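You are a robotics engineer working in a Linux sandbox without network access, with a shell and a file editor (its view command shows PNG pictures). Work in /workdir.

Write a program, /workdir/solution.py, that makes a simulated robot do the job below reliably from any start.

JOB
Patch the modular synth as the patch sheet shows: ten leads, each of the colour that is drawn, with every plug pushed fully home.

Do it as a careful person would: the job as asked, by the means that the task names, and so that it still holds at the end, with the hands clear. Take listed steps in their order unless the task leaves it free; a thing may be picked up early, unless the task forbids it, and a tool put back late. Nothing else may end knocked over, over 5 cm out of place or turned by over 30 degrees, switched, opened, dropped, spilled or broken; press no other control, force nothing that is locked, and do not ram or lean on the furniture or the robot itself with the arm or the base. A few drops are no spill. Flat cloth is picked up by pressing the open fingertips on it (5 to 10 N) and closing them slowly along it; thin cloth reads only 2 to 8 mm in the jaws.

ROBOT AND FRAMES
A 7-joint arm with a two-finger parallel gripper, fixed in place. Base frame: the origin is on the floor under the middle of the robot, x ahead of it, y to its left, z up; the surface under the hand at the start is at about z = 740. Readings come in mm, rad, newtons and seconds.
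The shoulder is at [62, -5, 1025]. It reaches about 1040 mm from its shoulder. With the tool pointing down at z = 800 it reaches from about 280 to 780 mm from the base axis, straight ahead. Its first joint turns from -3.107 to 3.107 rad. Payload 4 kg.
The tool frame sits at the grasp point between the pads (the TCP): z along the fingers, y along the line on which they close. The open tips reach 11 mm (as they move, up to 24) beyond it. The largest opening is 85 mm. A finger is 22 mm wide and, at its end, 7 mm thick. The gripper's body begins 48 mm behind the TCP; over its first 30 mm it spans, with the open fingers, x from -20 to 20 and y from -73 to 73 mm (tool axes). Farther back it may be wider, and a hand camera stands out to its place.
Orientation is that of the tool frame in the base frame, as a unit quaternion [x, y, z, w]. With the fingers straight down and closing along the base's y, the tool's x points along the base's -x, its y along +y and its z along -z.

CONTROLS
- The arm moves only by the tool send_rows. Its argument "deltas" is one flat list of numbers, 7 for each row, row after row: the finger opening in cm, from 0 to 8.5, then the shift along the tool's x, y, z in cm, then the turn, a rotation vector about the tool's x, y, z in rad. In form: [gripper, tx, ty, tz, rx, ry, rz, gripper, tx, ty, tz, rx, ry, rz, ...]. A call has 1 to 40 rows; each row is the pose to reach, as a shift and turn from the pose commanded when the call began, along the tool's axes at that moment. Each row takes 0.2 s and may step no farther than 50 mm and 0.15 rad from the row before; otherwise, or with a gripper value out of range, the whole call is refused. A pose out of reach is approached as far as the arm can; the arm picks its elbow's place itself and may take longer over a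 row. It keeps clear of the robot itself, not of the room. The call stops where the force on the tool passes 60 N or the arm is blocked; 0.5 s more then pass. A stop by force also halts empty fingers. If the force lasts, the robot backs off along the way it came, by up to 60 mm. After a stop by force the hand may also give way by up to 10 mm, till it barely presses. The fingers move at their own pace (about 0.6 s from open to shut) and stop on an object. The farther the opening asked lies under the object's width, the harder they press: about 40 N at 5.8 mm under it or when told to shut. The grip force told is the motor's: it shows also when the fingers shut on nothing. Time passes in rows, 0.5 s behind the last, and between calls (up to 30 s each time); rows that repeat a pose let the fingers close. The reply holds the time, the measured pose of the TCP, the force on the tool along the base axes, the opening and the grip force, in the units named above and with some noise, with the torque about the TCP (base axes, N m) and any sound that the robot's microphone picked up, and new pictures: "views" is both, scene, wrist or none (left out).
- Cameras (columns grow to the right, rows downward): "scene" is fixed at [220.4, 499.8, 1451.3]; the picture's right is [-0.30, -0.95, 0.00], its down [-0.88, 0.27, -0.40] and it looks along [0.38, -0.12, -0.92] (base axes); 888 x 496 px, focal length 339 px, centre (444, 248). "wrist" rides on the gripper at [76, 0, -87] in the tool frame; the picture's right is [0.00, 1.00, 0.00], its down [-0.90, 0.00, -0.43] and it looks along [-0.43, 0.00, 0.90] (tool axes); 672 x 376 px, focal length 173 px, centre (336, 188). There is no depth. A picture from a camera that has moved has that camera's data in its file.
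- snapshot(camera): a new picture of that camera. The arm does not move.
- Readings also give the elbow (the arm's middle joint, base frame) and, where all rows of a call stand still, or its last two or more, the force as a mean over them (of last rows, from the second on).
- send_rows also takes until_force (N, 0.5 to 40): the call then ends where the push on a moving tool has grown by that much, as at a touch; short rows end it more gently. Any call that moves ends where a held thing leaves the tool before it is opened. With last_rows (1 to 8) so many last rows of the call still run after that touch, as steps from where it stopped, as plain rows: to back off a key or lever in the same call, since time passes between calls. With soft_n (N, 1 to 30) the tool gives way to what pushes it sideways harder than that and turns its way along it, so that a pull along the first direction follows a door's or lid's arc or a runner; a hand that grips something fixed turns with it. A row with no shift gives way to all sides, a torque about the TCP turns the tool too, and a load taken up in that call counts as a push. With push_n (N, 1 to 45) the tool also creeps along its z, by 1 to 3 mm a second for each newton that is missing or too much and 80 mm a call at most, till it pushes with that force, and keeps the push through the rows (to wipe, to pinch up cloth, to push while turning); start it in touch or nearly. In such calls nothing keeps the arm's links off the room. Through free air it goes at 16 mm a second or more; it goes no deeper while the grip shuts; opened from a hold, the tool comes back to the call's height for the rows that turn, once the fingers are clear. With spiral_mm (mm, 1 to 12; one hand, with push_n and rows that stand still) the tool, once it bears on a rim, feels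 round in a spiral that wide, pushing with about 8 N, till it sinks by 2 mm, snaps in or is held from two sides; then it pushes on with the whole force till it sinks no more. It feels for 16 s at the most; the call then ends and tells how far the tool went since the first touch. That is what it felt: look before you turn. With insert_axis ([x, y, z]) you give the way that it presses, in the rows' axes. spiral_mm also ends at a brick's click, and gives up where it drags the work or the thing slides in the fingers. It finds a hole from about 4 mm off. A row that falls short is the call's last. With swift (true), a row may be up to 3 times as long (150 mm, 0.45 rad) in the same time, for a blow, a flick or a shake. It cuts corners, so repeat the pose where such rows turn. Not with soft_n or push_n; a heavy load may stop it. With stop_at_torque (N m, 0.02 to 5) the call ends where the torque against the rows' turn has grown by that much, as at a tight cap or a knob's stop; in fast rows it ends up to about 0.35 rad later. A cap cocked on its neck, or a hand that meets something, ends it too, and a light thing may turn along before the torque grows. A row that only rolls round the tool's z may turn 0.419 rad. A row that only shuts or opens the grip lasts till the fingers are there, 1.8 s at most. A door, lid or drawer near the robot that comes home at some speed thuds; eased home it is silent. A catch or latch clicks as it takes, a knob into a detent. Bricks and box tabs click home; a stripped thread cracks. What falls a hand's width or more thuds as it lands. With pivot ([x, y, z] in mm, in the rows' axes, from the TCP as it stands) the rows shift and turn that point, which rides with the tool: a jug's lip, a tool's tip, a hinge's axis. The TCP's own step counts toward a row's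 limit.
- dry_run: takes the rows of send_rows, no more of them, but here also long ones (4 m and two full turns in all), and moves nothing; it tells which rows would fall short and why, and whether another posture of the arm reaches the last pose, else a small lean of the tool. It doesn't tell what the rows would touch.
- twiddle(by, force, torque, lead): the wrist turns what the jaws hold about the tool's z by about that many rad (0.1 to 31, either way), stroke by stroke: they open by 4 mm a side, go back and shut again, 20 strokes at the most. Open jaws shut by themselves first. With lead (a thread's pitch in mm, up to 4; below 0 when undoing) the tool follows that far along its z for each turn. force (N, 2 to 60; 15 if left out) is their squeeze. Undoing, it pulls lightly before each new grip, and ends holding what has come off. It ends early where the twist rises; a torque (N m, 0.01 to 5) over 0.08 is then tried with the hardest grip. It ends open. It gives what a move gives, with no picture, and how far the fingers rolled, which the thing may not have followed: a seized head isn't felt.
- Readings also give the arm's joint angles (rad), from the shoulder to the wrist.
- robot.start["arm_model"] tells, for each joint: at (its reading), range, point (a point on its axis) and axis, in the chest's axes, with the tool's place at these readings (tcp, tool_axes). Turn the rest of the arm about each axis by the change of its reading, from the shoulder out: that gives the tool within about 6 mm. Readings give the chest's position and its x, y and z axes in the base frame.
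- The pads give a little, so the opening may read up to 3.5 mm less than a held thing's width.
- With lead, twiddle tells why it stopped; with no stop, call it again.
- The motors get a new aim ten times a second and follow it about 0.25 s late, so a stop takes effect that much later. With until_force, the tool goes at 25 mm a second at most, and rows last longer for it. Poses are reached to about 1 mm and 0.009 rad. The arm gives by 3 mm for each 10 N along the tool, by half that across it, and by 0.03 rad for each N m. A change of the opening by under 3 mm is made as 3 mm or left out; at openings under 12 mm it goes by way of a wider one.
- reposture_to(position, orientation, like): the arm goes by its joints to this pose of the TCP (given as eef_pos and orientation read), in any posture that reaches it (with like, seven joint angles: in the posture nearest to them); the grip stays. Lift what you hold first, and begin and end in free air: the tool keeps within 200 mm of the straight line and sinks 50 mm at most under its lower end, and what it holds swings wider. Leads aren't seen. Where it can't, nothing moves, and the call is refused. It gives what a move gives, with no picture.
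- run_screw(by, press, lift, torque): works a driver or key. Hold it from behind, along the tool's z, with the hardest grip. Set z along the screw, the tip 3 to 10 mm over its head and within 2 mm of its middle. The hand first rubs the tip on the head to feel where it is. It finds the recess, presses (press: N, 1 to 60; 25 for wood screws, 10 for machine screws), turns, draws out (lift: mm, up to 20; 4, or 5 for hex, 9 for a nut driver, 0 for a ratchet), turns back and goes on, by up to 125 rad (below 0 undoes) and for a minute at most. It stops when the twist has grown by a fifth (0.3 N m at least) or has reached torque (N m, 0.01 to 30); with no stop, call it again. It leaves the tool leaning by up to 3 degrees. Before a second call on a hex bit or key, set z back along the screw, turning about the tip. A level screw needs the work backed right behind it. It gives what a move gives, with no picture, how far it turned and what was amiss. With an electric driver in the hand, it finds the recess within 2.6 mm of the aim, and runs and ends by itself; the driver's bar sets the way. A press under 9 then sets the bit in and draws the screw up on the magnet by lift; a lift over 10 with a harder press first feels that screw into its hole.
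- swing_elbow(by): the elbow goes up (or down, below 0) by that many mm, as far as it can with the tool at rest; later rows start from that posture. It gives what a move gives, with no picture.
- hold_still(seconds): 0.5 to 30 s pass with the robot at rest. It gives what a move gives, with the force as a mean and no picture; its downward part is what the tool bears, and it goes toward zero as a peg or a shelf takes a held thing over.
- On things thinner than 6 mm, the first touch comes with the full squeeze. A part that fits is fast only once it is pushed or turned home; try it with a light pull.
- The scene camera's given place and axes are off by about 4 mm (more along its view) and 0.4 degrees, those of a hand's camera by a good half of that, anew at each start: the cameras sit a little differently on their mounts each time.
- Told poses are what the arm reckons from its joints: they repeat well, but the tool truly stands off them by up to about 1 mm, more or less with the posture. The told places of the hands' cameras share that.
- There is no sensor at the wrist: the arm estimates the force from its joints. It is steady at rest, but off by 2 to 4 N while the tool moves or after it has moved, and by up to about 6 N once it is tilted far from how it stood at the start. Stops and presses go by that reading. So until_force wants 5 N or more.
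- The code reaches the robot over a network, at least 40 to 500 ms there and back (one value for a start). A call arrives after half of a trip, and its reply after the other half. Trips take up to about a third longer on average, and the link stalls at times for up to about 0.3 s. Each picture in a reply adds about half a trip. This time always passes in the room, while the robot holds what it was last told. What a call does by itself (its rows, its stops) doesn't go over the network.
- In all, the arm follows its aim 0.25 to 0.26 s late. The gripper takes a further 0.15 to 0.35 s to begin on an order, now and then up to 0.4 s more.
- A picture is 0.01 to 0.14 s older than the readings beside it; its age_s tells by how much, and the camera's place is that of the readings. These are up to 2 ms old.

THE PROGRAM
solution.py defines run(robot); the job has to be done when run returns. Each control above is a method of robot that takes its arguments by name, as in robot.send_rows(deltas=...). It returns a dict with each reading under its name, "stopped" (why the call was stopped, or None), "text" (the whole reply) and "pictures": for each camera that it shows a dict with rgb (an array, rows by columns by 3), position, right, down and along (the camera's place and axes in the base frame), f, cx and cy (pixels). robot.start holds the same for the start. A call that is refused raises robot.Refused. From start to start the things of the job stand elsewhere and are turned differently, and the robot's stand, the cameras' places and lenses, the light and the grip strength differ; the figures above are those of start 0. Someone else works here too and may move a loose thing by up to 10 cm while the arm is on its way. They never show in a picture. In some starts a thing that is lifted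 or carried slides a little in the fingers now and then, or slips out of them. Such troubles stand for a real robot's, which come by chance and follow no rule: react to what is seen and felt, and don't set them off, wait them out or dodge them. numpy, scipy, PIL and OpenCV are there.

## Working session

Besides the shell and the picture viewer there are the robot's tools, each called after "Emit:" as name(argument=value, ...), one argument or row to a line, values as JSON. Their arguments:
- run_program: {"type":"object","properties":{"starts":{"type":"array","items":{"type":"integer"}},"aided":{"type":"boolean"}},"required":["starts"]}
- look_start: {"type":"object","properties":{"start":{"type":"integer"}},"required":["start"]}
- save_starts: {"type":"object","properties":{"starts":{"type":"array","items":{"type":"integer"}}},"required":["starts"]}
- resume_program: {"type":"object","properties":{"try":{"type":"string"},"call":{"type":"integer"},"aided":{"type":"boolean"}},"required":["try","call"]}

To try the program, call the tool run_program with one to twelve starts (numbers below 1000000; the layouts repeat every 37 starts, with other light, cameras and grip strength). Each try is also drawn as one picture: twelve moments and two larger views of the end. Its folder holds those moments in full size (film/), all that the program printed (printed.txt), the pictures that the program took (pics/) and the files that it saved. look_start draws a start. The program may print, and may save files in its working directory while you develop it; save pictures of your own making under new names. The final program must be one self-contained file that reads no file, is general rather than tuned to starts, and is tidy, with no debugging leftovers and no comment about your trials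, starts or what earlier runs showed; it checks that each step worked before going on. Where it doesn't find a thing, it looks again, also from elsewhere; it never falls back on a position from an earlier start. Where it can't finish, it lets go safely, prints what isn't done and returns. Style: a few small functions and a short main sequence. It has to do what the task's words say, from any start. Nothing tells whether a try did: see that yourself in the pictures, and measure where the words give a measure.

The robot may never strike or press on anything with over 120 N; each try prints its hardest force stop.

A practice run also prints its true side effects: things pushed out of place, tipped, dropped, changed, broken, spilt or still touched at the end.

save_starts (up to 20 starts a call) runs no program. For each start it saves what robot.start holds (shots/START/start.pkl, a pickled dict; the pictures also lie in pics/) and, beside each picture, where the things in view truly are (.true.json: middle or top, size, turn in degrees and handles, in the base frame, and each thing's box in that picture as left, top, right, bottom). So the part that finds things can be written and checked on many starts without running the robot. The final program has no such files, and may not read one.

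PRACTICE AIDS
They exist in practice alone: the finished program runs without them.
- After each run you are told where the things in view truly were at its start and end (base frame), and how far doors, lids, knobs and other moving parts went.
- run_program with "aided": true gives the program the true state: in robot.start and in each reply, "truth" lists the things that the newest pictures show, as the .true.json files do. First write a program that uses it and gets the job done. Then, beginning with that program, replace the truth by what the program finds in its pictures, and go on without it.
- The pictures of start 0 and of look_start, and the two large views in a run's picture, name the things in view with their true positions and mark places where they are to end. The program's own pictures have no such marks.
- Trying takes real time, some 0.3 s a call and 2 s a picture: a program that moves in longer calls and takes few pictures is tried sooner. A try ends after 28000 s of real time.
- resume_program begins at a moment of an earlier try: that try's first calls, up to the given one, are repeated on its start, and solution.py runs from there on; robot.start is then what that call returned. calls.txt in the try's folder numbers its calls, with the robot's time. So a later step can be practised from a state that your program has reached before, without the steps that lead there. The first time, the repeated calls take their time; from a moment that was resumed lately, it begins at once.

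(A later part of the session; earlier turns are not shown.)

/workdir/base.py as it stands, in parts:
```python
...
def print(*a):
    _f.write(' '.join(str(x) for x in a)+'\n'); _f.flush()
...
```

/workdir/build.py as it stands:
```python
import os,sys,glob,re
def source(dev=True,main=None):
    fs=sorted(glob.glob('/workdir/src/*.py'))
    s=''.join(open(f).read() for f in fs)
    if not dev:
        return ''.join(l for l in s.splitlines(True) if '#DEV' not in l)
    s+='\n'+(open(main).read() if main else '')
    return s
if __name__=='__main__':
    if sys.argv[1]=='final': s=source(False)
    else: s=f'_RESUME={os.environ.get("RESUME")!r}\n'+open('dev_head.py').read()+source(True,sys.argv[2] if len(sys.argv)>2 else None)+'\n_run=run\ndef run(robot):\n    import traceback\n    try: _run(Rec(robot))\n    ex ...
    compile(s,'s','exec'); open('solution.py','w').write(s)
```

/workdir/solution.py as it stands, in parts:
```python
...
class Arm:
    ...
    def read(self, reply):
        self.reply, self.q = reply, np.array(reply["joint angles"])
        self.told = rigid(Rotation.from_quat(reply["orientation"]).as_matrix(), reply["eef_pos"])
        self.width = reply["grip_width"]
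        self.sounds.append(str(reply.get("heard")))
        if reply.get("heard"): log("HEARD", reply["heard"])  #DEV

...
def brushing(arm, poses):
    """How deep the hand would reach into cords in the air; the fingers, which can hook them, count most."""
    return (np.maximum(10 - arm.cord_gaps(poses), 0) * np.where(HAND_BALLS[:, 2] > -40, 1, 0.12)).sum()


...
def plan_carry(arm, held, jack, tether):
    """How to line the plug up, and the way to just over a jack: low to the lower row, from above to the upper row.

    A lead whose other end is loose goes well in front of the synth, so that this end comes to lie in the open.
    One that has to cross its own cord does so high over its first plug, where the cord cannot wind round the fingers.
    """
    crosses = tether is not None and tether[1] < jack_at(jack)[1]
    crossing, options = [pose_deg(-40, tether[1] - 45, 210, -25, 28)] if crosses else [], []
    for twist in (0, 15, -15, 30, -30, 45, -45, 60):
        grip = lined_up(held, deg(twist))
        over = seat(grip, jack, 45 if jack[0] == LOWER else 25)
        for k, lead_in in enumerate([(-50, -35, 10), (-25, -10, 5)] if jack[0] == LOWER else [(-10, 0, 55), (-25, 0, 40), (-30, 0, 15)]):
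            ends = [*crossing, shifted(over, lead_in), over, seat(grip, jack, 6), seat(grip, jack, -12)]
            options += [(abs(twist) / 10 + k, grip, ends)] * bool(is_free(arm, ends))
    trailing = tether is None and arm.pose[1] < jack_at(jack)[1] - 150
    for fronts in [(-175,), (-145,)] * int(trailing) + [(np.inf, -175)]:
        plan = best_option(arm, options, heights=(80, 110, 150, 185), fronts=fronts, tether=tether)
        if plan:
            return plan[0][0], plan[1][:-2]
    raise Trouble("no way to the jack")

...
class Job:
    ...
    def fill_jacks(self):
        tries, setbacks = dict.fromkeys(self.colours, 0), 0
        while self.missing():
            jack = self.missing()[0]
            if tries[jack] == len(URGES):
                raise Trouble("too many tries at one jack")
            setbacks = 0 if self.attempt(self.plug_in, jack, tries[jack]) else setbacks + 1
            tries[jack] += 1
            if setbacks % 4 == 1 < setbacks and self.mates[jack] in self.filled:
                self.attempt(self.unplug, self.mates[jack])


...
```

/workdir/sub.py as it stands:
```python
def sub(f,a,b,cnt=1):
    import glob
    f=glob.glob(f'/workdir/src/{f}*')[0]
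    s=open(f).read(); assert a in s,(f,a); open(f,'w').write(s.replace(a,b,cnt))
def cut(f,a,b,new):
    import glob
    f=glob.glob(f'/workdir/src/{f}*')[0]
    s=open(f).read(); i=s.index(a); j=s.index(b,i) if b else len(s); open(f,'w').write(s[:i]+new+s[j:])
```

```bash
cd /workdir; python3 - <<'E'
from sub import *
sub('60','options += [(abs(twist) / 10 + k, grip, ends)]','options += [(abs(twist) / 10 + k + brushing(arm, ends[-1]) / 4, grip, ends)]')
sub('80','''            if setbacks % 4 == 1 < setbacks and self.mates[jack] in self.filled:''','''            if setbacks in (4, 8, 12) and self.mates[jack] in self.filled:''')
import glob
for f in sorted(glob.glob('src/*.py')):
    s=open(f).read().strip('\n')+'\n'
    open(f,'w').write(('' if '10_' in f else '\n\n')+s)
E
python3 build.py final; python3 - <<'E'
import ast,re
s=open('solution.py').read(); t=ast.parse(s)
names=[n.name for n in ast.walk(t) if isinstance(n,(ast.FunctionDef,ast.ClassDef))]+[n.id for n in ast.walk(t) if isinstance(n,ast.Name) and isinstance(n.ctx,ast.Store)]+[n.attr for n in ast.walk(t) if isinstance(n,ast.Attribute) and isinstance(n.ctx,ast.Store)]
print('once:',sorted({n for n in names if len(re.findall(rf'\b{n}\b',s))<2}))
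for f in ast.walk(t):
    if isinstance(f,ast.FunctionDef):
        st={n.id for n in ast.walk(f) if isinstance(n,ast.Name) and isinstance(n.ctx,ast.Store)}|{a.arg for a in f.args.args}
        ld={n.id for n in ast.walk(f) if isinstance(n,ast.Name) and isinstance(n.ctx,ast.Load)}
        if st-ld-{'_','self'}: print('unused',f.name,st-ld-{'_','self'})
import builtins
defined=set(names)|set(dir(builtins))|{a.arg for f in ast.walk(t) if isinstance(f,(ast.FunctionDef,ast.Lambda)) for a in f.args.args+[x for x in (f.args.vararg,f.args.kwarg) if x]}|{a.asname or a.name for n in ast.walk(t) if isinstance(n,(ast.Import,ast.ImportFrom)) for a in n.names}
print('undefined',{n.id for n in ast.walk(t) if isinstance(n,ast.Name)}-defined)
print(len(s.splitlines()),max(map(len,s.splitlines())),sum(len(l)>140 for l in s.splitlines()), '\n\n\n\n' in s, sorted(((f.end_lineno-f.lineno+1,f.name) for f in ast.walk(t) if isinstance(f,ast.FunctionDef)),reverse=True)[:6])
E
sed -n '/^def fill_jacks\|    def attempt/,$p' solution.py
```

```text
once: ['run']
undefined {'trouble', 'heights'}
1465 155 7 False [(24, 'plan_laying'), (22, 'read_sheet'), (22, 'plug_in'), (22, 'look_closely'), (21, 'jack_marks'), (20, 'plan_ferry')]
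    def attempt(self, step, *arguments):
        """Tries a step and looks at what has come of it, after a setback also from fresh places. False for a setback."""
        try:
            step(*arguments)
        except Trouble:
            self.let_go()
            self.survey(SPARE_LOOKOUTS + self.dice.uniform(-45, 45, np.shape(SPARE_LOOKOUTS)))
            return False
        self.survey()
        return True

    def clear_the_way(self):
        """Parks the leads that are in the way of the first three: the last needed first, so that it lies lowest."""
        for k in range(LEADS - 1, 2, -1):
            colour, free = self.patch[k][0], len(self.lanes)
            staying = 2 * sum(other == colour for other, _, _ in self.patch[:k])
            for tries in range(4):
                plugs = sorted((plug for plug in self.loose(colour) if not lies_aside(plug)), key=lambda plug: plug[1])[staying:]
                if plugs:
                    self.attempt(self.park, colour, plugs, tries)
                if not plugs or len(self.lanes) < free:
                    break

    def missing(self):
        """The jacks still to fill, lead by lead from the left; an upper jack waits for the lead in the jack below it."""
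        turns = {jack: (max(jack[1], self.mates[jack][1] if jack[0] == UPPER else 0), jack[0], jack[1]) for jack in self.colours}
        return sorted(set(turns) - self.filled, key=turns.get)

    def fill_jacks(self):
        tries, setbacks = dict.fromkeys(self.colours, 0), 0
        while self.missing():
            jack = self.missing()[0]
            if tries[jack] == len(URGES):
                raise Trouble("too many tries at one jack")
            setbacks = 0 if self.attempt(self.plug_in, jack, tries[jack]) else setbacks + 1
            tries[jack] += 1
            if setbacks in (4, 8, 12) and self.mates[jack] in self.filled:
                self.attempt(self.unplug, self.mates[jack])


def run(robot):
    arm, job = Arm(robot), None
    try:
        locate_synth(arm)
        job = Job(arm, read_patch(arm))
        job.survey()
        job.clear_the_way()
        job.fill_jacks()
    except (Trouble, robot.Refused) as trouble:
        if job:
            job.let_go()
        print(f"Not done ({trouble}); jacks (row, column) still empty: {job.missing() if job else 'all'}")
```

```bash
cd /workdir; rm -rf src_v9; cp -r src src_v9; python3 build.py dev
```

```text
(no output)
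```

Emit:
run_program(
  starts=[120,134,115,131,155,121,125,123,129,113,117,135],
)

```text
start 120: the program ran to its end; ended at 3035 s after 1392 calls; force stops 0; side effects: none; picture: runs/034_start120/film.png
truly, at the start (base frame, mm): yellow patch lead middle [274.0, 421.0, 743.0]; yellow patch plug middle [318.0, 505.0, 745.0], turned 142.0 degrees; yellow patch plug middle [345.0, 484.0, 745.0], turned 142.0 degrees; blue patch lead middle [404.0, 277.0, 743.0]; blue patch plug middle [463.0, 350.0, 745.0], turned 131.0 degrees; blue patch plug middle [486.0, 325.0, 745.0], turned 131.0 degrees; yellow patch lead middle [63.0, 606.0, 743.0]; yellow patch plug middle [148.0, 647.0, 745.0], turned 105.0 degrees; yellow patch plug middle [157.0, 614.0, 745.0], turned 105.0 degrees; red patch lead middle [373.0, 803.0, 743.0]; red patch plug middle [305.0, 747.0, 745.0], turned 127.0 degrees; red patch plug middle [325.0, 720.0, 745.0], turned 127.0 degrees; green patch lead middle [332.0, 301.0, 743.0]; green patch plug middle [382.0, 380.0, 745.0], turned 138.0 degrees; green patch plug middle [407.0, 357.0, 745.0], turned 138.0 degrees; green patch lead middle [224.0, 471.0, 743.0]
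truly, at the end (base frame, mm): yellow patch lead middle [289.0, 599.0, 853.0]; yellow patch plug middle [360.0, 603.0, 798.0], turned 128.0 degrees; yellow patch plug middle [345.0, 668.0, 827.0], turned 85.0 degrees; blue patch lead middle [328.0, 553.0, 849.0]; blue patch plug middle [399.0, 557.0, 798.0], turned 127.0 degrees; blue patch plug middle [383.0, 622.0, 827.0], turned 103.0 degrees; yellow patch lead middle [358.0, 526.0, 831.0]; yellow patch plug middle [402.0, 599.0, 827.0], turned 163.0 degrees; yellow patch plug middle [437.0, 510.0, 798.0], turned 134.0 degrees; red patch lead middle [440.0, 420.0, 849.0]; red patch plug middle [498.0, 483.0, 827.0], turned -75.0 degrees; red patch plug middle [514.0, 418.0, 798.0], turned -62.0 degrees; green patch lead middle [416.0, 470.0, 856.0]; green patch plug middle [460.0, 529.0, 827.0], turned 105.0 degrees; green patch plug middle [493.0, 440.0, 799.0], turned 122.0 degrees; green patch lead middle [447.0, 409.0, 841.0]

start 134: the program ran to its end; ended at 2467 s after 1193 calls; force stops 0; side effects: none; picture: runs/034_start134/film.png
truly, at the start (base frame, mm): yellow patch lead middle [325.0, 335.0, 743.0]; yellow patch plug middle [374.0, 416.0, 745.0], turned 139.0 degrees; yellow patch plug middle [399.0, 393.0, 745.0], turned 139.0 degrees; blue patch lead middle [456.0, 204.0, 743.0]; blue patch plug middle [524.0, 268.0, 745.0], turned 123.0 degrees; blue patch plug middle [543.0, 240.0, 745.0], turned 123.0 degrees; yellow patch lead middle [127.0, 440.0, 743.0]; yellow patch plug middle [160.0, 528.0, 745.0], turned 148.0 degrees; yellow patch plug middle [180.0, 517.0, 745.0], turned 156.0 degrees; red patch lead middle [440.0, 752.0, 743.0]; red patch plug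 middle [348.0, 737.0, 745.0], turned 108.0 degrees; red patch plug middle [358.0, 705.0, 745.0], turned 108.0 degrees; green patch lead middle [395.0, 228.0, 743.0]; green patch plug middle [455.0, 301.0, 745.0], turned 130.0 degrees; green patch plug middle [477.0, 275.0, 745.0], turned 130.0 degrees; green patch lead middle [269.0, 376.0, 743.0]
truly, at the end (base frame, mm): yellow patch lead middle [327.0, 498.0, 853.0]; yellow patch plug middle [397.0, 511.0, 798.0], turned 136.0 degrees; yellow patch plug middle [372.0, 574.0, 827.0], turned 122.0 degrees; blue patch lead middle [371.0, 457.0, 848.0]; blue patch plug middle [441.0, 471.0, 798.0], turned 137.0 degrees; blue patch plug middle [417.0, 533.0, 828.0], turned 105.0 degrees; yellow patch lead middle [411.0, 428.0, 855.0]; yellow patch plug middle [486.0, 431.0, 798.0], turned 135.0 degrees; yellow patch plug middle [439.0, 513.0, 827.0], turned 114.0 degrees; red patch lead middle [574.0, 386.0, 853.0]; red patch plug middle [575.0, 350.0, 798.0], turned -54.0 degrees; red patch plug middle [550.0, 413.0, 827.0], turned -165.0 degrees; green patch lead middle [476.0, 365.0, 840.0]; green patch plug middle [553.0, 371.0, 798.0], turned 137.0 degrees; green patch plug middle [506.0, 453.0, 827.0], turned 113.0 degrees; green patch lead middle [513.0, 340.0, 845.0]

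start 115: the program ran to its end; ended at 1683 s after 1065 calls; force stops 0; side effects: none; picture: runs/034_start115/film.png
truly, at the start (base frame, mm): yellow patch lead middle [318.0, 271.0, 743.0]; yellow patch plug middle [375.0, 346.0, 745.0], turned 133.0 degrees; yellow patch plug middle [398.0, 321.0, 745.0], turned 133.0 degrees; blue patch lead middle [455.0, 105.0, 743.0]; blue patch plug middle [513.0, 179.0, 745.0], turned 132.0 degrees; blue patch plug middle [535.0, 153.0, 745.0], turned 132.0 degrees; yellow patch lead middle [207.0, 389.0, 743.0]; yellow patch plug middle [216.0, 484.0, 745.0], turned 166.0 degrees; yellow patch plug middle [247.0, 473.0, 745.0], turned 164.0 degrees; red patch lead middle [417.0, 673.0, 743.0]; red patch plug middle [328.0, 643.0, 745.0], turned 119.0 degrees; red patch plug middle [344.0, 614.0, 745.0], turned 119.0 degrees; green patch lead middle [426.0, 165.0, 743.0]; green patch plug middle [478.0, 243.0, 745.0], turned 136.0 degrees; green patch plug middle [502.0, 220.0, 745.0], turned 136.0 degrees; green patch lead middle [278.0, 324.0, 743.0]
truly, at the end (base frame, mm): yellow patch lead middle [345.0, 437.0, 853.0]; blue patch lead middle [388.0, 393.0, 851.0]; blue patch plug middle [457.0, 403.0, 798.0], turned 133.0 degrees; yellow patch lead middle [712.0, 65.0, 743.0]; yellow patch plug middle [838.0, 149.0, 746.0], turned 127.0 degrees; yellow patch plug middle [635.0, -66.0, 746.0], turned -31.0 degrees; red patch lead middle [864.0, -86.0, 746.0]; red patch plug middle [727.0, -122.0, 746.0], turned 111.0 degrees; red patch plug middle [989.0, -155.0, 746.0], turned -125.0 degrees; green patch lead middle [758.0, 26.0, 743.0]; green patch plug middle [878.0, 71.0,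 746.0], turned 108.0 degrees; green patch plug middle [752.0, -99.0, 750.0], turned 12.0 degrees; green patch lead middle [799.0, -74.0, 744.0]; green patch plug middle [840.0, -161.0, 746.0], turned 21.0 degrees; green patch plug middle [881.0, -31.0, 746.0], turned 121.0 degrees; red patch lead middle [737.0, 47.0, 743.0]
Not done (too many tries at one jack); jacks (row, column) still empty: [(0, 5), (0, 6), (1, 3), (0, 7), (1, 5), (0, 8), (1, 4), (0, 9), (1, 6), (1, 9), (0, 10), (1, 8), (0, 11), (1, 7)]

start 131: the program ran to its end; ended at 3713 s after 1498 calls; force stops 0; side effects: none; picture: runs/034_start131/film.png
truly, at the start (base frame, mm): yellow patch lead middle [281.0, 387.0, 743.0]; yellow patch plug middle [348.0, 453.0, 745.0], turned 124.0 degrees; yellow patch plug middle [367.0, 424.0, 745.0], turned 124.0 degrees; blue patch lead middle [401.0, 214.0, 743.0]; blue patch plug middle [469.0, 280.0, 745.0], turned 126.0 degrees; blue patch plug middle [486.0, 252.0, 745.0], turned 123.0 degrees; yellow patch lead middle [102.0, 429.0, 743.0]; red patch lead middle [250.0, 775.0, 743.0]; red patch plug middle [221.0, 686.0, 745.0], turned 172.0 degrees; red patch plug middle [254.0, 681.0, 745.0], turned 172.0 degrees; green patch lead middle [370.0, 267.0, 743.0]; green patch plug middle [424.0, 343.0, 745.0], turned 134.0 degrees; green patch plug middle [449.0, 320.0, 745.0], turned 134.0 degrees; green patch lead middle [193.0, 404.0, 743.0]; green patch plug middle [263.0, 467.0, 745.0], turned 122.0 degrees; green patch plug middle [281.0, 438.0, 745.0], turned 122.0 degrees
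truly, at the end (base frame, mm): yellow patch lead middle [286.0, 537.0, 854.0]; blue patch lead middle [325.0, 494.0, 848.0]; blue patch plug middle [396.0, 501.0, 798.0], turned 131.0 degrees; yellow patch lead middle [364.0, 455.0, 847.0]; yellow patch plug middle [437.0, 457.0, 798.0], turned 137.0 degrees; red patch lead middle [444.0, 357.0, 829.0]; red patch plug middle [518.0, 368.0, 798.0], turned -77.0 degrees; red patch plug middle [499.0, 433.0, 827.0], turned -15.0 degrees; green patch lead middle [420.0, 395.0, 837.0]; green patch plug middle [498.0, 390.0, 798.0], turned 128.0 degrees; green patch plug middle [459.0, 477.0, 827.0], turned 86.0 degrees; green patch lead middle [457.0, 364.0, 851.0]; green patch plug middle [479.0, 455.0, 828.0], turned -165.0 degrees; green patch plug middle [538.0, 346.0, 798.0], turned 136.0 degrees; red patch lead middle [426.0, 479.0, 839.0]; red patch plug middle [477.0, 412.0, 798.0], turned 137.0 degrees

start 155: the program ran to its end; ended at 2914 s after 1321 calls; force stops 0; side effects: none; picture: runs/034_start155/film.png
truly, at the start (base frame, mm): yellow patch lead middle [234.0, 278.0, 744.0]; yellow patch plug middle [304.0, 342.0, 745.0], turned 125.0 degrees; yellow patch plug middle [321.0, 315.0, 745.0], turned 121.0 degrees; blue patch lead middle [397.0, 141.0, 743.0]; blue patch plug middle [460.0, 211.0, 745.0], turned 127.0 degrees; blue patch plug middle [481.0, 184.0, 745.0], turned 127.0 degrees; yellow patch lead middle [95.0, 378.0, 743.0]; yellow patch plug middle [133.0, 466.0, 745.0], turned 149.0 degrees; yellow patch plug middle [151.0, 448.0, 745.0], turned 153.0 degrees; red patch lead middle [314.0, 617.0, 743.0]; red patch plug middle [224.0, 590.0, 745.0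], turned 117.0 degrees; red patch plug middle [240.0, 560.0, 745.0], turned 117.0 degrees; green patch lead middle [383.0, 199.0, 743.0]; green patch plug middle [436.0, 276.0, 745.0], turned 135.0 degrees; green patch plug middle [460.0, 252.0, 745.0], turned 135.0 degrees; green patch lead middle [225.0, 326.0, 743.0]
truly, at the end (base frame, mm): yellow patch lead middle [267.0, 473.0, 854.0]; blue patch lead middle [306.0, 427.0, 847.0]; blue patch plug middle [377.0, 434.0, 798.0], turned 126.0 degrees; yellow patch lead middle [344.0, 383.0, 841.0]; yellow patch plug middle [416.0, 389.0, 798.0], turned 136.0 degrees; red patch lead middle [420.0, 289.0, 838.0]; red patch plug middle [496.0, 299.0, 798.0], turned -74.0 degrees; red patch plug middle [479.0, 363.0, 827.0], turned -14.0 degrees; green patch lead middle [395.0, 341.0, 826.0]; green patch plug middle [439.0, 408.0, 827.0], turned 140.0 degrees; green patch plug middle [476.0, 321.0, 798.0], turned 131.0 degrees; green patch lead middle [449.0, 279.0, 849.0]; green patch plug middle [459.0, 386.0, 827.0], turned 137.0 degrees; green patch plug middle [516.0, 276.0, 798.0], turned 134.0 degrees; red patch lead middle [371.0, 362.0, 835.0]; red patch plug middle [456.0, 344.0, 798.0], turned 139.0 degrees

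start 121: the program ran to its end; ended at 2959 s after 1437 calls; force stops 0; side effects: none; picture: runs/034_start121/film.png
truly, at the start (base frame, mm): yellow patch lead middle [196.0, 357.0, 743.0]; yellow patch plug middle [257.0, 429.0, 745.0], turned 129.0 degrees; yellow patch plug middle [279.0, 402.0, 745.0], turned 129.0 degrees; blue patch lead middle [305.0, 216.0, 745.0]; blue patch plug middle [386.0, 265.0, 746.0], turned 110.0 degrees; blue patch plug middle [400.0, 224.0, 745.0], turned 107.0 degrees; yellow patch lead middle [99.0, 510.0, 744.0]; yellow patch plug middle [81.0, 604.0, 745.0], turned -179.0 degrees; yellow patch plug middle [126.0, 601.0, 745.0], turned 174.0 degrees; red patch lead middle [247.0, 718.0, 743.0]; red patch plug middle [162.0, 680.0, 745.0], turned 124.0 degrees; red patch plug middle [181.0, 652.0, 745.0], turned 124.0 degrees; green patch lead middle [289.0, 233.0, 746.0]; green patch plug middle [334.0, 314.0, 746.0], turned 140.0 degrees; green patch plug middle [361.0, 295.0, 746.0], turned 142.0 degrees; green patch lead middle [176.0, 426.0, 743.0]
truly, at the end (base frame, mm): yellow patch lead middle [216.0, 553.0, 854.0]; blue patch lead middle [348.0, 414.0, 841.0]; blue patch plug middle [350.0, 499.0, 798.0], turned 136.0 degrees; blue patch plug middle [455.0, 435.0, 827.0], turned 102.0 degrees; yellow patch lead middle [291.0, 483.0, 842.0]; yellow patch plug middle [371.0, 478.0, 798.0], turned 139.0 degrees; red patch lead middle [380.0, 393.0, 847.0]; red patch plug middle [455.0, 393.0, 798.0], turned -61.0 degrees; red patch plug middle [434.0, 456.0, 827.0], turned 90.0 degrees; green patch lead middle [355.0, 416.0, 840.0]; green patch plug middle [434.0, 414.0, 798.0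], turned 133.0 degrees; green patch plug middle [392.0, 499.0, 827.0], turned 107.0 degrees; green patch lead middle [394.0, 384.0, 851.0]; green patch plug middle [413.0, 477.0, 827.0], turned -135.0 degrees; green patch plug middle [476.0, 371.0, 798.0], turned 140.0 degrees; red patch lead middle [328.0, 447.0, 844.0]

start 125: the program ran to its end; ended at 3313 s after 1656 calls; force stops 0; side effects: none; picture: runs/034_start125/film.png
truly, at the start (base frame, mm): yellow patch lead middle [407.0, 69.0, 743.0]; yellow patch plug middle [501.0, 73.0, 745.0], turned 82.0 degrees; yellow patch plug middle [496.0, 40.0, 745.0], turned 82.0 degrees; blue patch lead middle [422.0, -161.0, 743.0]; blue patch plug middle [514.0, -141.0, 745.0], turned 92.0 degrees; blue patch plug middle [515.0, -175.0, 745.0], turned 92.0 degrees; yellow patch lead middle [376.0, 293.0, 743.0]; yellow patch plug middle [471.0, 294.0, 745.0], turned 80.0 degrees; yellow patch plug middle [465.0, 261.0, 745.0], turned 80.0 degrees; green patch lead middle [395.0, -24.0, 745.0]; green patch plug middle [479.0, -69.0, 745.0], turned 54.0 degrees; green patch plug middle [451.0, -98.0, 745.0], turned 47.0 degrees; green patch lead middle [405.0, 124.0, 743.0]; green patch plug middle [496.0, 149.0, 745.0], turned 94.0 degrees; green patch plug middle [499.0, 115.0, 745.0], turned 94.0 degrees; red patch lead middle [385.0, -264.0, 743.0]
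truly, at the end (base frame, mm): yellow patch lead middle [590.0, 179.0, 851.0]; blue patch lead middle [513.0, 129.0, 844.0]; yellow patch lead middle [517.0, 78.0, 845.0]; yellow patch plug middle [574.0, 25.0, 798.0], turned 88.0 degrees; red patch lead middle [524.0, -48.0, 852.0]; red patch plug middle [579.0, -95.0, 798.0], turned -93.0 degrees; red patch plug middle [606.0, -34.0, 827.0], turned 21.0 degrees; green patch lead middle [523.0, -15.0, 846.0]; green patch plug middle [604.0, 26.0, 827.0], turned -118.0 degrees; green patch plug middle [578.0, -65.0, 798.0], turned 172.0 degrees; green patch lead middle [536.0, -73.0, 857.0]; green patch plug middle [605.0, -4.0, 827.0], turned 173.0 degrees; green patch plug middle [581.0, -125.0, 798.0], turned 98.0 degrees; red patch lead middle [522.0, 32.0, 837.0]; red patch plug middle [577.0, -35.0, 798.0], turned 88.0 degrees; red patch plug middle [601.0, 86.0, 827.0], turned 67.0 degrees

start 123: the program ran to its end; ended at 2472 s after 1226 calls; force stops 0; side effects: none; picture: runs/034_start123/film.png
truly, at the start (base frame, mm): yellow patch lead middle [410.0, 17.0, 743.0]; yellow patch plug middle [503.0, 30.0, 745.0], turned 87.0 degrees; yellow patch plug middle [501.0, -4.0, 745.0], turned 87.0 degrees; blue patch lead middle [305.0, -236.0, 743.0]; blue patch plug middle [380.0, -180.0, 745.0], turned 116.0 degrees; blue patch plug middle [395.0, -210.0, 745.0], turned 116.0 degrees; yellow patch lead middle [386.0, 223.0, 743.0]; yellow patch plug middle [460.0, 281.0, 745.0], turned 117.0 degrees; yellow patch plug middle [476.0, 251.0, 745.0], turned 117.0 degrees; red patch plug middle [661.0, 226.0, 745.0], turned 81.0 degrees; green patch lead middle [367.0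, -140.0, 743.0]; green patch plug middle [456.0, -112.0, 745.0], turned 97.0 degrees; green patch plug middle [461.0, -145.0, 745.0], turned 97.0 degrees; green patch lead middle [332.0, 32.0, 744.0]; green patch plug middle [424.0, 51.0, 745.0], turned 91.0 degrees; green patch plug middle [424.0, 17.0, 746.0], turned 90.0 degrees
truly, at the end (base frame, mm): yellow patch lead middle [501.0, 130.0, 852.0]; blue patch lead middle [503.0, 70.0, 848.0]; blue patch plug middle [561.0, 28.0, 798.0], turned 89.0 degrees; blue patch plug middle [589.0, 88.0, 827.0], turned 56.0 degrees; yellow patch lead middle [505.0, 24.0, 842.0]; yellow patch plug middle [561.0, -32.0, 798.0], turned 84.0 degrees; yellow patch plug middle [590.0, 58.0, 827.0], turned 65.0 degrees; red patch lead middle [514.0, -94.0, 844.0]; red patch plug middle [564.0, -152.0, 798.0], turned -113.0 degrees; red patch plug middle [593.0, -92.0, 827.0], turned -24.0 degrees; green patch lead middle [513.0, -58.0, 829.0]; green patch plug middle [592.0, -32.0, 827.0], turned -164.0 degrees; green patch plug middle [564.0, -122.0, 798.0], turned 91.0 degrees; green patch lead middle [513.0, -116.0, 846.0]; green patch plug middle [565.0, -182.0, 798.0], turned 99.0 degrees; green patch plug middle [592.0, -62.0, 827.0], turned 59.0 degrees

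start 129: the program ran to its end; ended at 2570 s after 1144 calls; force stops 0; side effects: none; picture: runs/034_start129/film.png
truly, at the start (base frame, mm): yellow patch lead middle [378.0, -21.0, 743.0]; yellow patch plug middle [473.0, -22.0, 745.0], turned 79.0 degrees; yellow patch plug middle [466.0, -55.0, 745.0], turned 79.0 degrees; blue patch lead middle [294.0, -229.0, 743.0]; blue patch plug middle [387.0, -216.0, 745.0], turned 87.0 degrees; blue patch plug middle [385.0, -250.0, 745.0], turned 87.0 degrees; yellow patch lead middle [346.0, 197.0, 743.0]; yellow patch plug middle [435.0, 228.0, 745.0], turned 98.0 degrees; yellow patch plug middle [440.0, 194.0, 745.0], turned 98.0 degrees; red patch lead middle [674.0, 194.0, 743.0]; red patch plug middle [582.0, 211.0, 745.0], turned 90.0 degrees; red patch plug middle [582.0, 177.0, 745.0], turned 90.0 degrees; green patch lead middle [379.0, -167.0, 743.0]; green patch plug middle [473.0, -164.0, 745.0], turned 81.0 degrees; green patch plug middle [468.0, -197.0, 745.0], turned 81.0 degrees; green patch lead middle [345.0, 31.0, 743.0]
truly, at the end (base frame, mm): yellow patch lead middle [475.0, 82.0, 848.0]; blue patch lead middle [474.0, 19.0, 848.0]; blue patch plug middle [531.0, -24.0, 798.0], turned 88.0 degrees; yellow patch lead middle [476.0, -39.0, 848.0]; yellow patch plug middle [531.0, -84.0, 798.0], turned 93.0 degrees; red patch lead middle [478.0, -147.0, 843.0]; red patch plug middle [528.0, -204.0, 798.0], turned -118.0 degrees; red patch plug middle [560.0, -145.0, 827.0], turned -36.0 degrees; green patch lead middle [476.0, -119.0, 846.0]; green patch plug middle [529.0, -174.0, 798.0], turned 92.0 degrees; green patch lead middle [479.0, -166.0, 847.0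]; green patch plug middle [529.0, -234.0, 798.0], turned 92.0 degrees; green patch plug middle [560.0, -115.0, 827.0], turned 57.0 degrees; red patch lead middle [479.0, -74.0, 841.0]; red patch plug middle [530.0, -144.0, 798.0], turned 93.0 degrees; white patch lead middle [477.0, -59.0, 836.0]

start 113: the program ran to its end; ended at 3096 s after 1317 calls; force stops 0; side effects: none; picture: runs/034_start113/film.png
truly, at the start (base frame, mm): yellow patch lead middle [365.0, 370.0, 743.0]; yellow patch plug middle [414.0, 451.0, 745.0], turned 138.0 degrees; yellow patch plug middle [439.0, 428.0, 745.0], turned 138.0 degrees; blue patch lead middle [516.0, 232.0, 743.0]; blue patch plug middle [569.0, 309.0, 745.0], turned 135.0 degrees; blue patch plug middle [593.0, 285.0, 745.0], turned 135.0 degrees; yellow patch lead middle [193.0, 561.0, 743.0]; yellow patch plug middle [273.0, 610.0, 745.0], turned 111.0 degrees; yellow patch plug middle [285.0, 578.0, 745.0], turned 111.0 degrees; red patch lead middle [367.0, 754.0, 743.0]; red patch plug middle [325.0, 670.0, 745.0], turned 163.0 degrees; red patch plug middle [357.0, 661.0, 745.0], turned 163.0 degrees; green patch lead middle [431.0, 220.0, 744.0]; green patch plug middle [445.0, 317.0, 746.0], turned 162.0 degrees; green patch plug middle [494.0, 290.0, 745.0], turned 152.0 degrees; green patch lead middle [326.0, 434.0, 743.0]
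truly, at the end (base frame, mm): yellow patch lead middle [363.0, 548.0, 851.0]; yellow patch plug middle [435.0, 556.0, 798.0], turned 127.0 degrees; yellow patch plug middle [415.0, 620.0, 827.0], turned 119.0 degrees; blue patch lead middle [405.0, 505.0, 847.0]; blue patch plug middle [477.0, 513.0, 798.0], turned 120.0 degrees; blue patch plug middle [456.0, 577.0, 827.0], turned 104.0 degrees; yellow patch lead middle [438.0, 474.0, 833.0]; yellow patch plug middle [518.0, 470.0, 798.0], turned 119.0 degrees; yellow patch plug middle [477.0, 555.0, 827.0], turned 103.0 degrees; red patch lead middle [527.0, 386.0, 829.0]; red patch plug middle [601.0, 384.0, 798.0], turned -87.0 degrees; red patch plug middle [581.0, 447.0, 827.0], turned 0.0 degrees; green patch lead middle [502.0, 415.0, 823.0]; green patch plug middle [581.0, 405.0, 798.0], turned 135.0 degrees; green patch plug middle [540.0, 490.0, 827.0], turned 103.0 degrees; green patch lead middle [539.0, 374.0, 842.0]

start 117: the program ran to its end; ended at 2614 s after 1148 calls; force stops 0; side effects: none; picture: runs/034_start117/film.png
truly, at the start (base frame, mm): yellow patch lead middle [357.0, 397.0, 743.0]; yellow patch plug middle [423.0, 465.0, 745.0], turned 125.0 degrees; yellow patch plug middle [442.0, 437.0, 745.0], turned 125.0 degrees; blue patch lead middle [503.0, 219.0, 743.0]; blue patch plug middle [551.0, 300.0, 745.0], turned 139.0 degrees; blue patch plug middle [577.0, 277.0, 745.0], turned 139.0 degrees; yellow patch lead middle [186.0, 499.0, 743.0]; yellow patch plug middle [211.0, 591.0, 745.0], turned 154.0 degrees; yellow patch plug middle [242.0, 576.0, 745.0], turned 154.0 degrees; red patch lead middle [369.0, 688.0, 743.0]; red patch plug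 middle [290.0, 638.0, 745.0], turned 133.0 degrees; red patch plug middle [313.0, 613.0, 745.0], turned 133.0 degrees; green patch lead middle [463.0, 288.0, 743.0]; green patch plug middle [517.0, 364.0, 745.0], turned 134.0 degrees; green patch plug middle [541.0, 340.0, 745.0], turned 134.0 degrees; green patch lead middle [305.0, 418.0, 743.0]
truly, at the end (base frame, mm): yellow patch lead middle [369.0, 542.0, 853.0]; yellow patch plug middle [440.0, 552.0, 798.0], turned 132.0 degrees; yellow patch plug middle [420.0, 615.0, 827.0], turned 114.0 degrees; blue patch lead middle [411.0, 499.0, 850.0]; blue patch plug middle [482.0, 508.0, 798.0], turned 132.0 degrees; blue patch plug middle [462.0, 572.0, 827.0], turned 111.0 degrees; yellow patch lead middle [443.0, 470.0, 838.0]; yellow patch plug middle [523.0, 465.0, 798.0], turned 125.0 degrees; yellow patch plug middle [482.0, 550.0, 827.0], turned 108.0 degrees; red patch lead middle [531.0, 377.0, 836.0]; red patch plug middle [586.0, 442.0, 827.0], turned -108.0 degrees; red patch plug middle [606.0, 378.0, 798.0], turned -72.0 degrees; green patch lead middle [508.0, 402.0, 834.0]; green patch plug middle [585.0, 400.0, 798.0], turned 137.0 degrees; green patch plug middle [544.0, 485.0, 827.0], turned 111.0 degrees; green patch lead middle [544.0, 377.0, 831.0]

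start 135: the program ran to its end; ended at 2478 s after 1110 calls; force stops 0; side effects: none; picture: runs/034_start135/film.png
truly, at the start (base frame, mm): yellow patch lead middle [356.0, 76.0, 743.0]; yellow patch plug middle [451.0, 79.0, 745.0], turned 81.0 degrees; yellow patch plug middle [445.0, 46.0, 745.0], turned 81.0 degrees; blue patch lead middle [383.0, -138.0, 743.0]; blue patch plug middle [476.0, -129.0, 745.0], turned 85.0 degrees; blue patch plug middle [473.0, -163.0, 745.0], turned 85.0 degrees; yellow patch lead middle [289.0, 281.0, 743.0]; yellow patch plug middle [383.0, 291.0, 745.0], turned 86.0 degrees; yellow patch plug middle [380.0, 257.0, 745.0], turned 86.0 degrees; red patch lead middle [573.0, 268.0, 743.0]; red patch plug middle [489.0, 309.0, 745.0], turned 74.0 degrees; red patch plug middle [479.0, 277.0, 745.0], turned 74.0 degrees; green patch lead middle [375.0, -77.0, 743.0]; green patch plug middle [468.0, -65.0, 745.0], turned 87.0 degrees; green patch plug middle [466.0, -99.0, 745.0], turned 87.0 degrees; green patch lead middle [339.0, 142.0, 743.0]
truly, at the end (base frame, mm): yellow patch lead middle [487.0, 171.0, 854.0]; blue patch lead middle [487.0, 112.0, 848.0]; blue patch plug middle [544.0, 70.0, 798.0], turned 90.0 degrees; yellow patch lead middle [490.0, 69.0, 835.0]; yellow patch plug middle [545.0, 10.0, 798.0], turned 85.0 degrees; red patch lead middle [490.0, -67.0, 838.0]; red patch plug middle [545.0, -110.0, 798.0], turned 67.0 degrees; red patch plug middle [575.0, -50.0, 827.0], turned 50.0 degrees; green patch lead middle [490.0, -23.0, 836.0]; green patch plug middle [544.0, -80.0, 798.0], turned 84.0 degrees; green patch plug middle [574.0, 10.0, 827.0], turned 59.0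 degrees; green patch lead middle [494.0, -74.0, 846.0]; green patch plug middle [545.0, -140.0, 798.0], turned 94.0 degrees; green patch plug middle [574.0, -20.0, 827.0], turned 61.0 degrees; red patch lead middle [493.0, 20.0, 839.0]; red patch plug middle [545.0, -50.0, 798.0], turned 87.0 degrees
```

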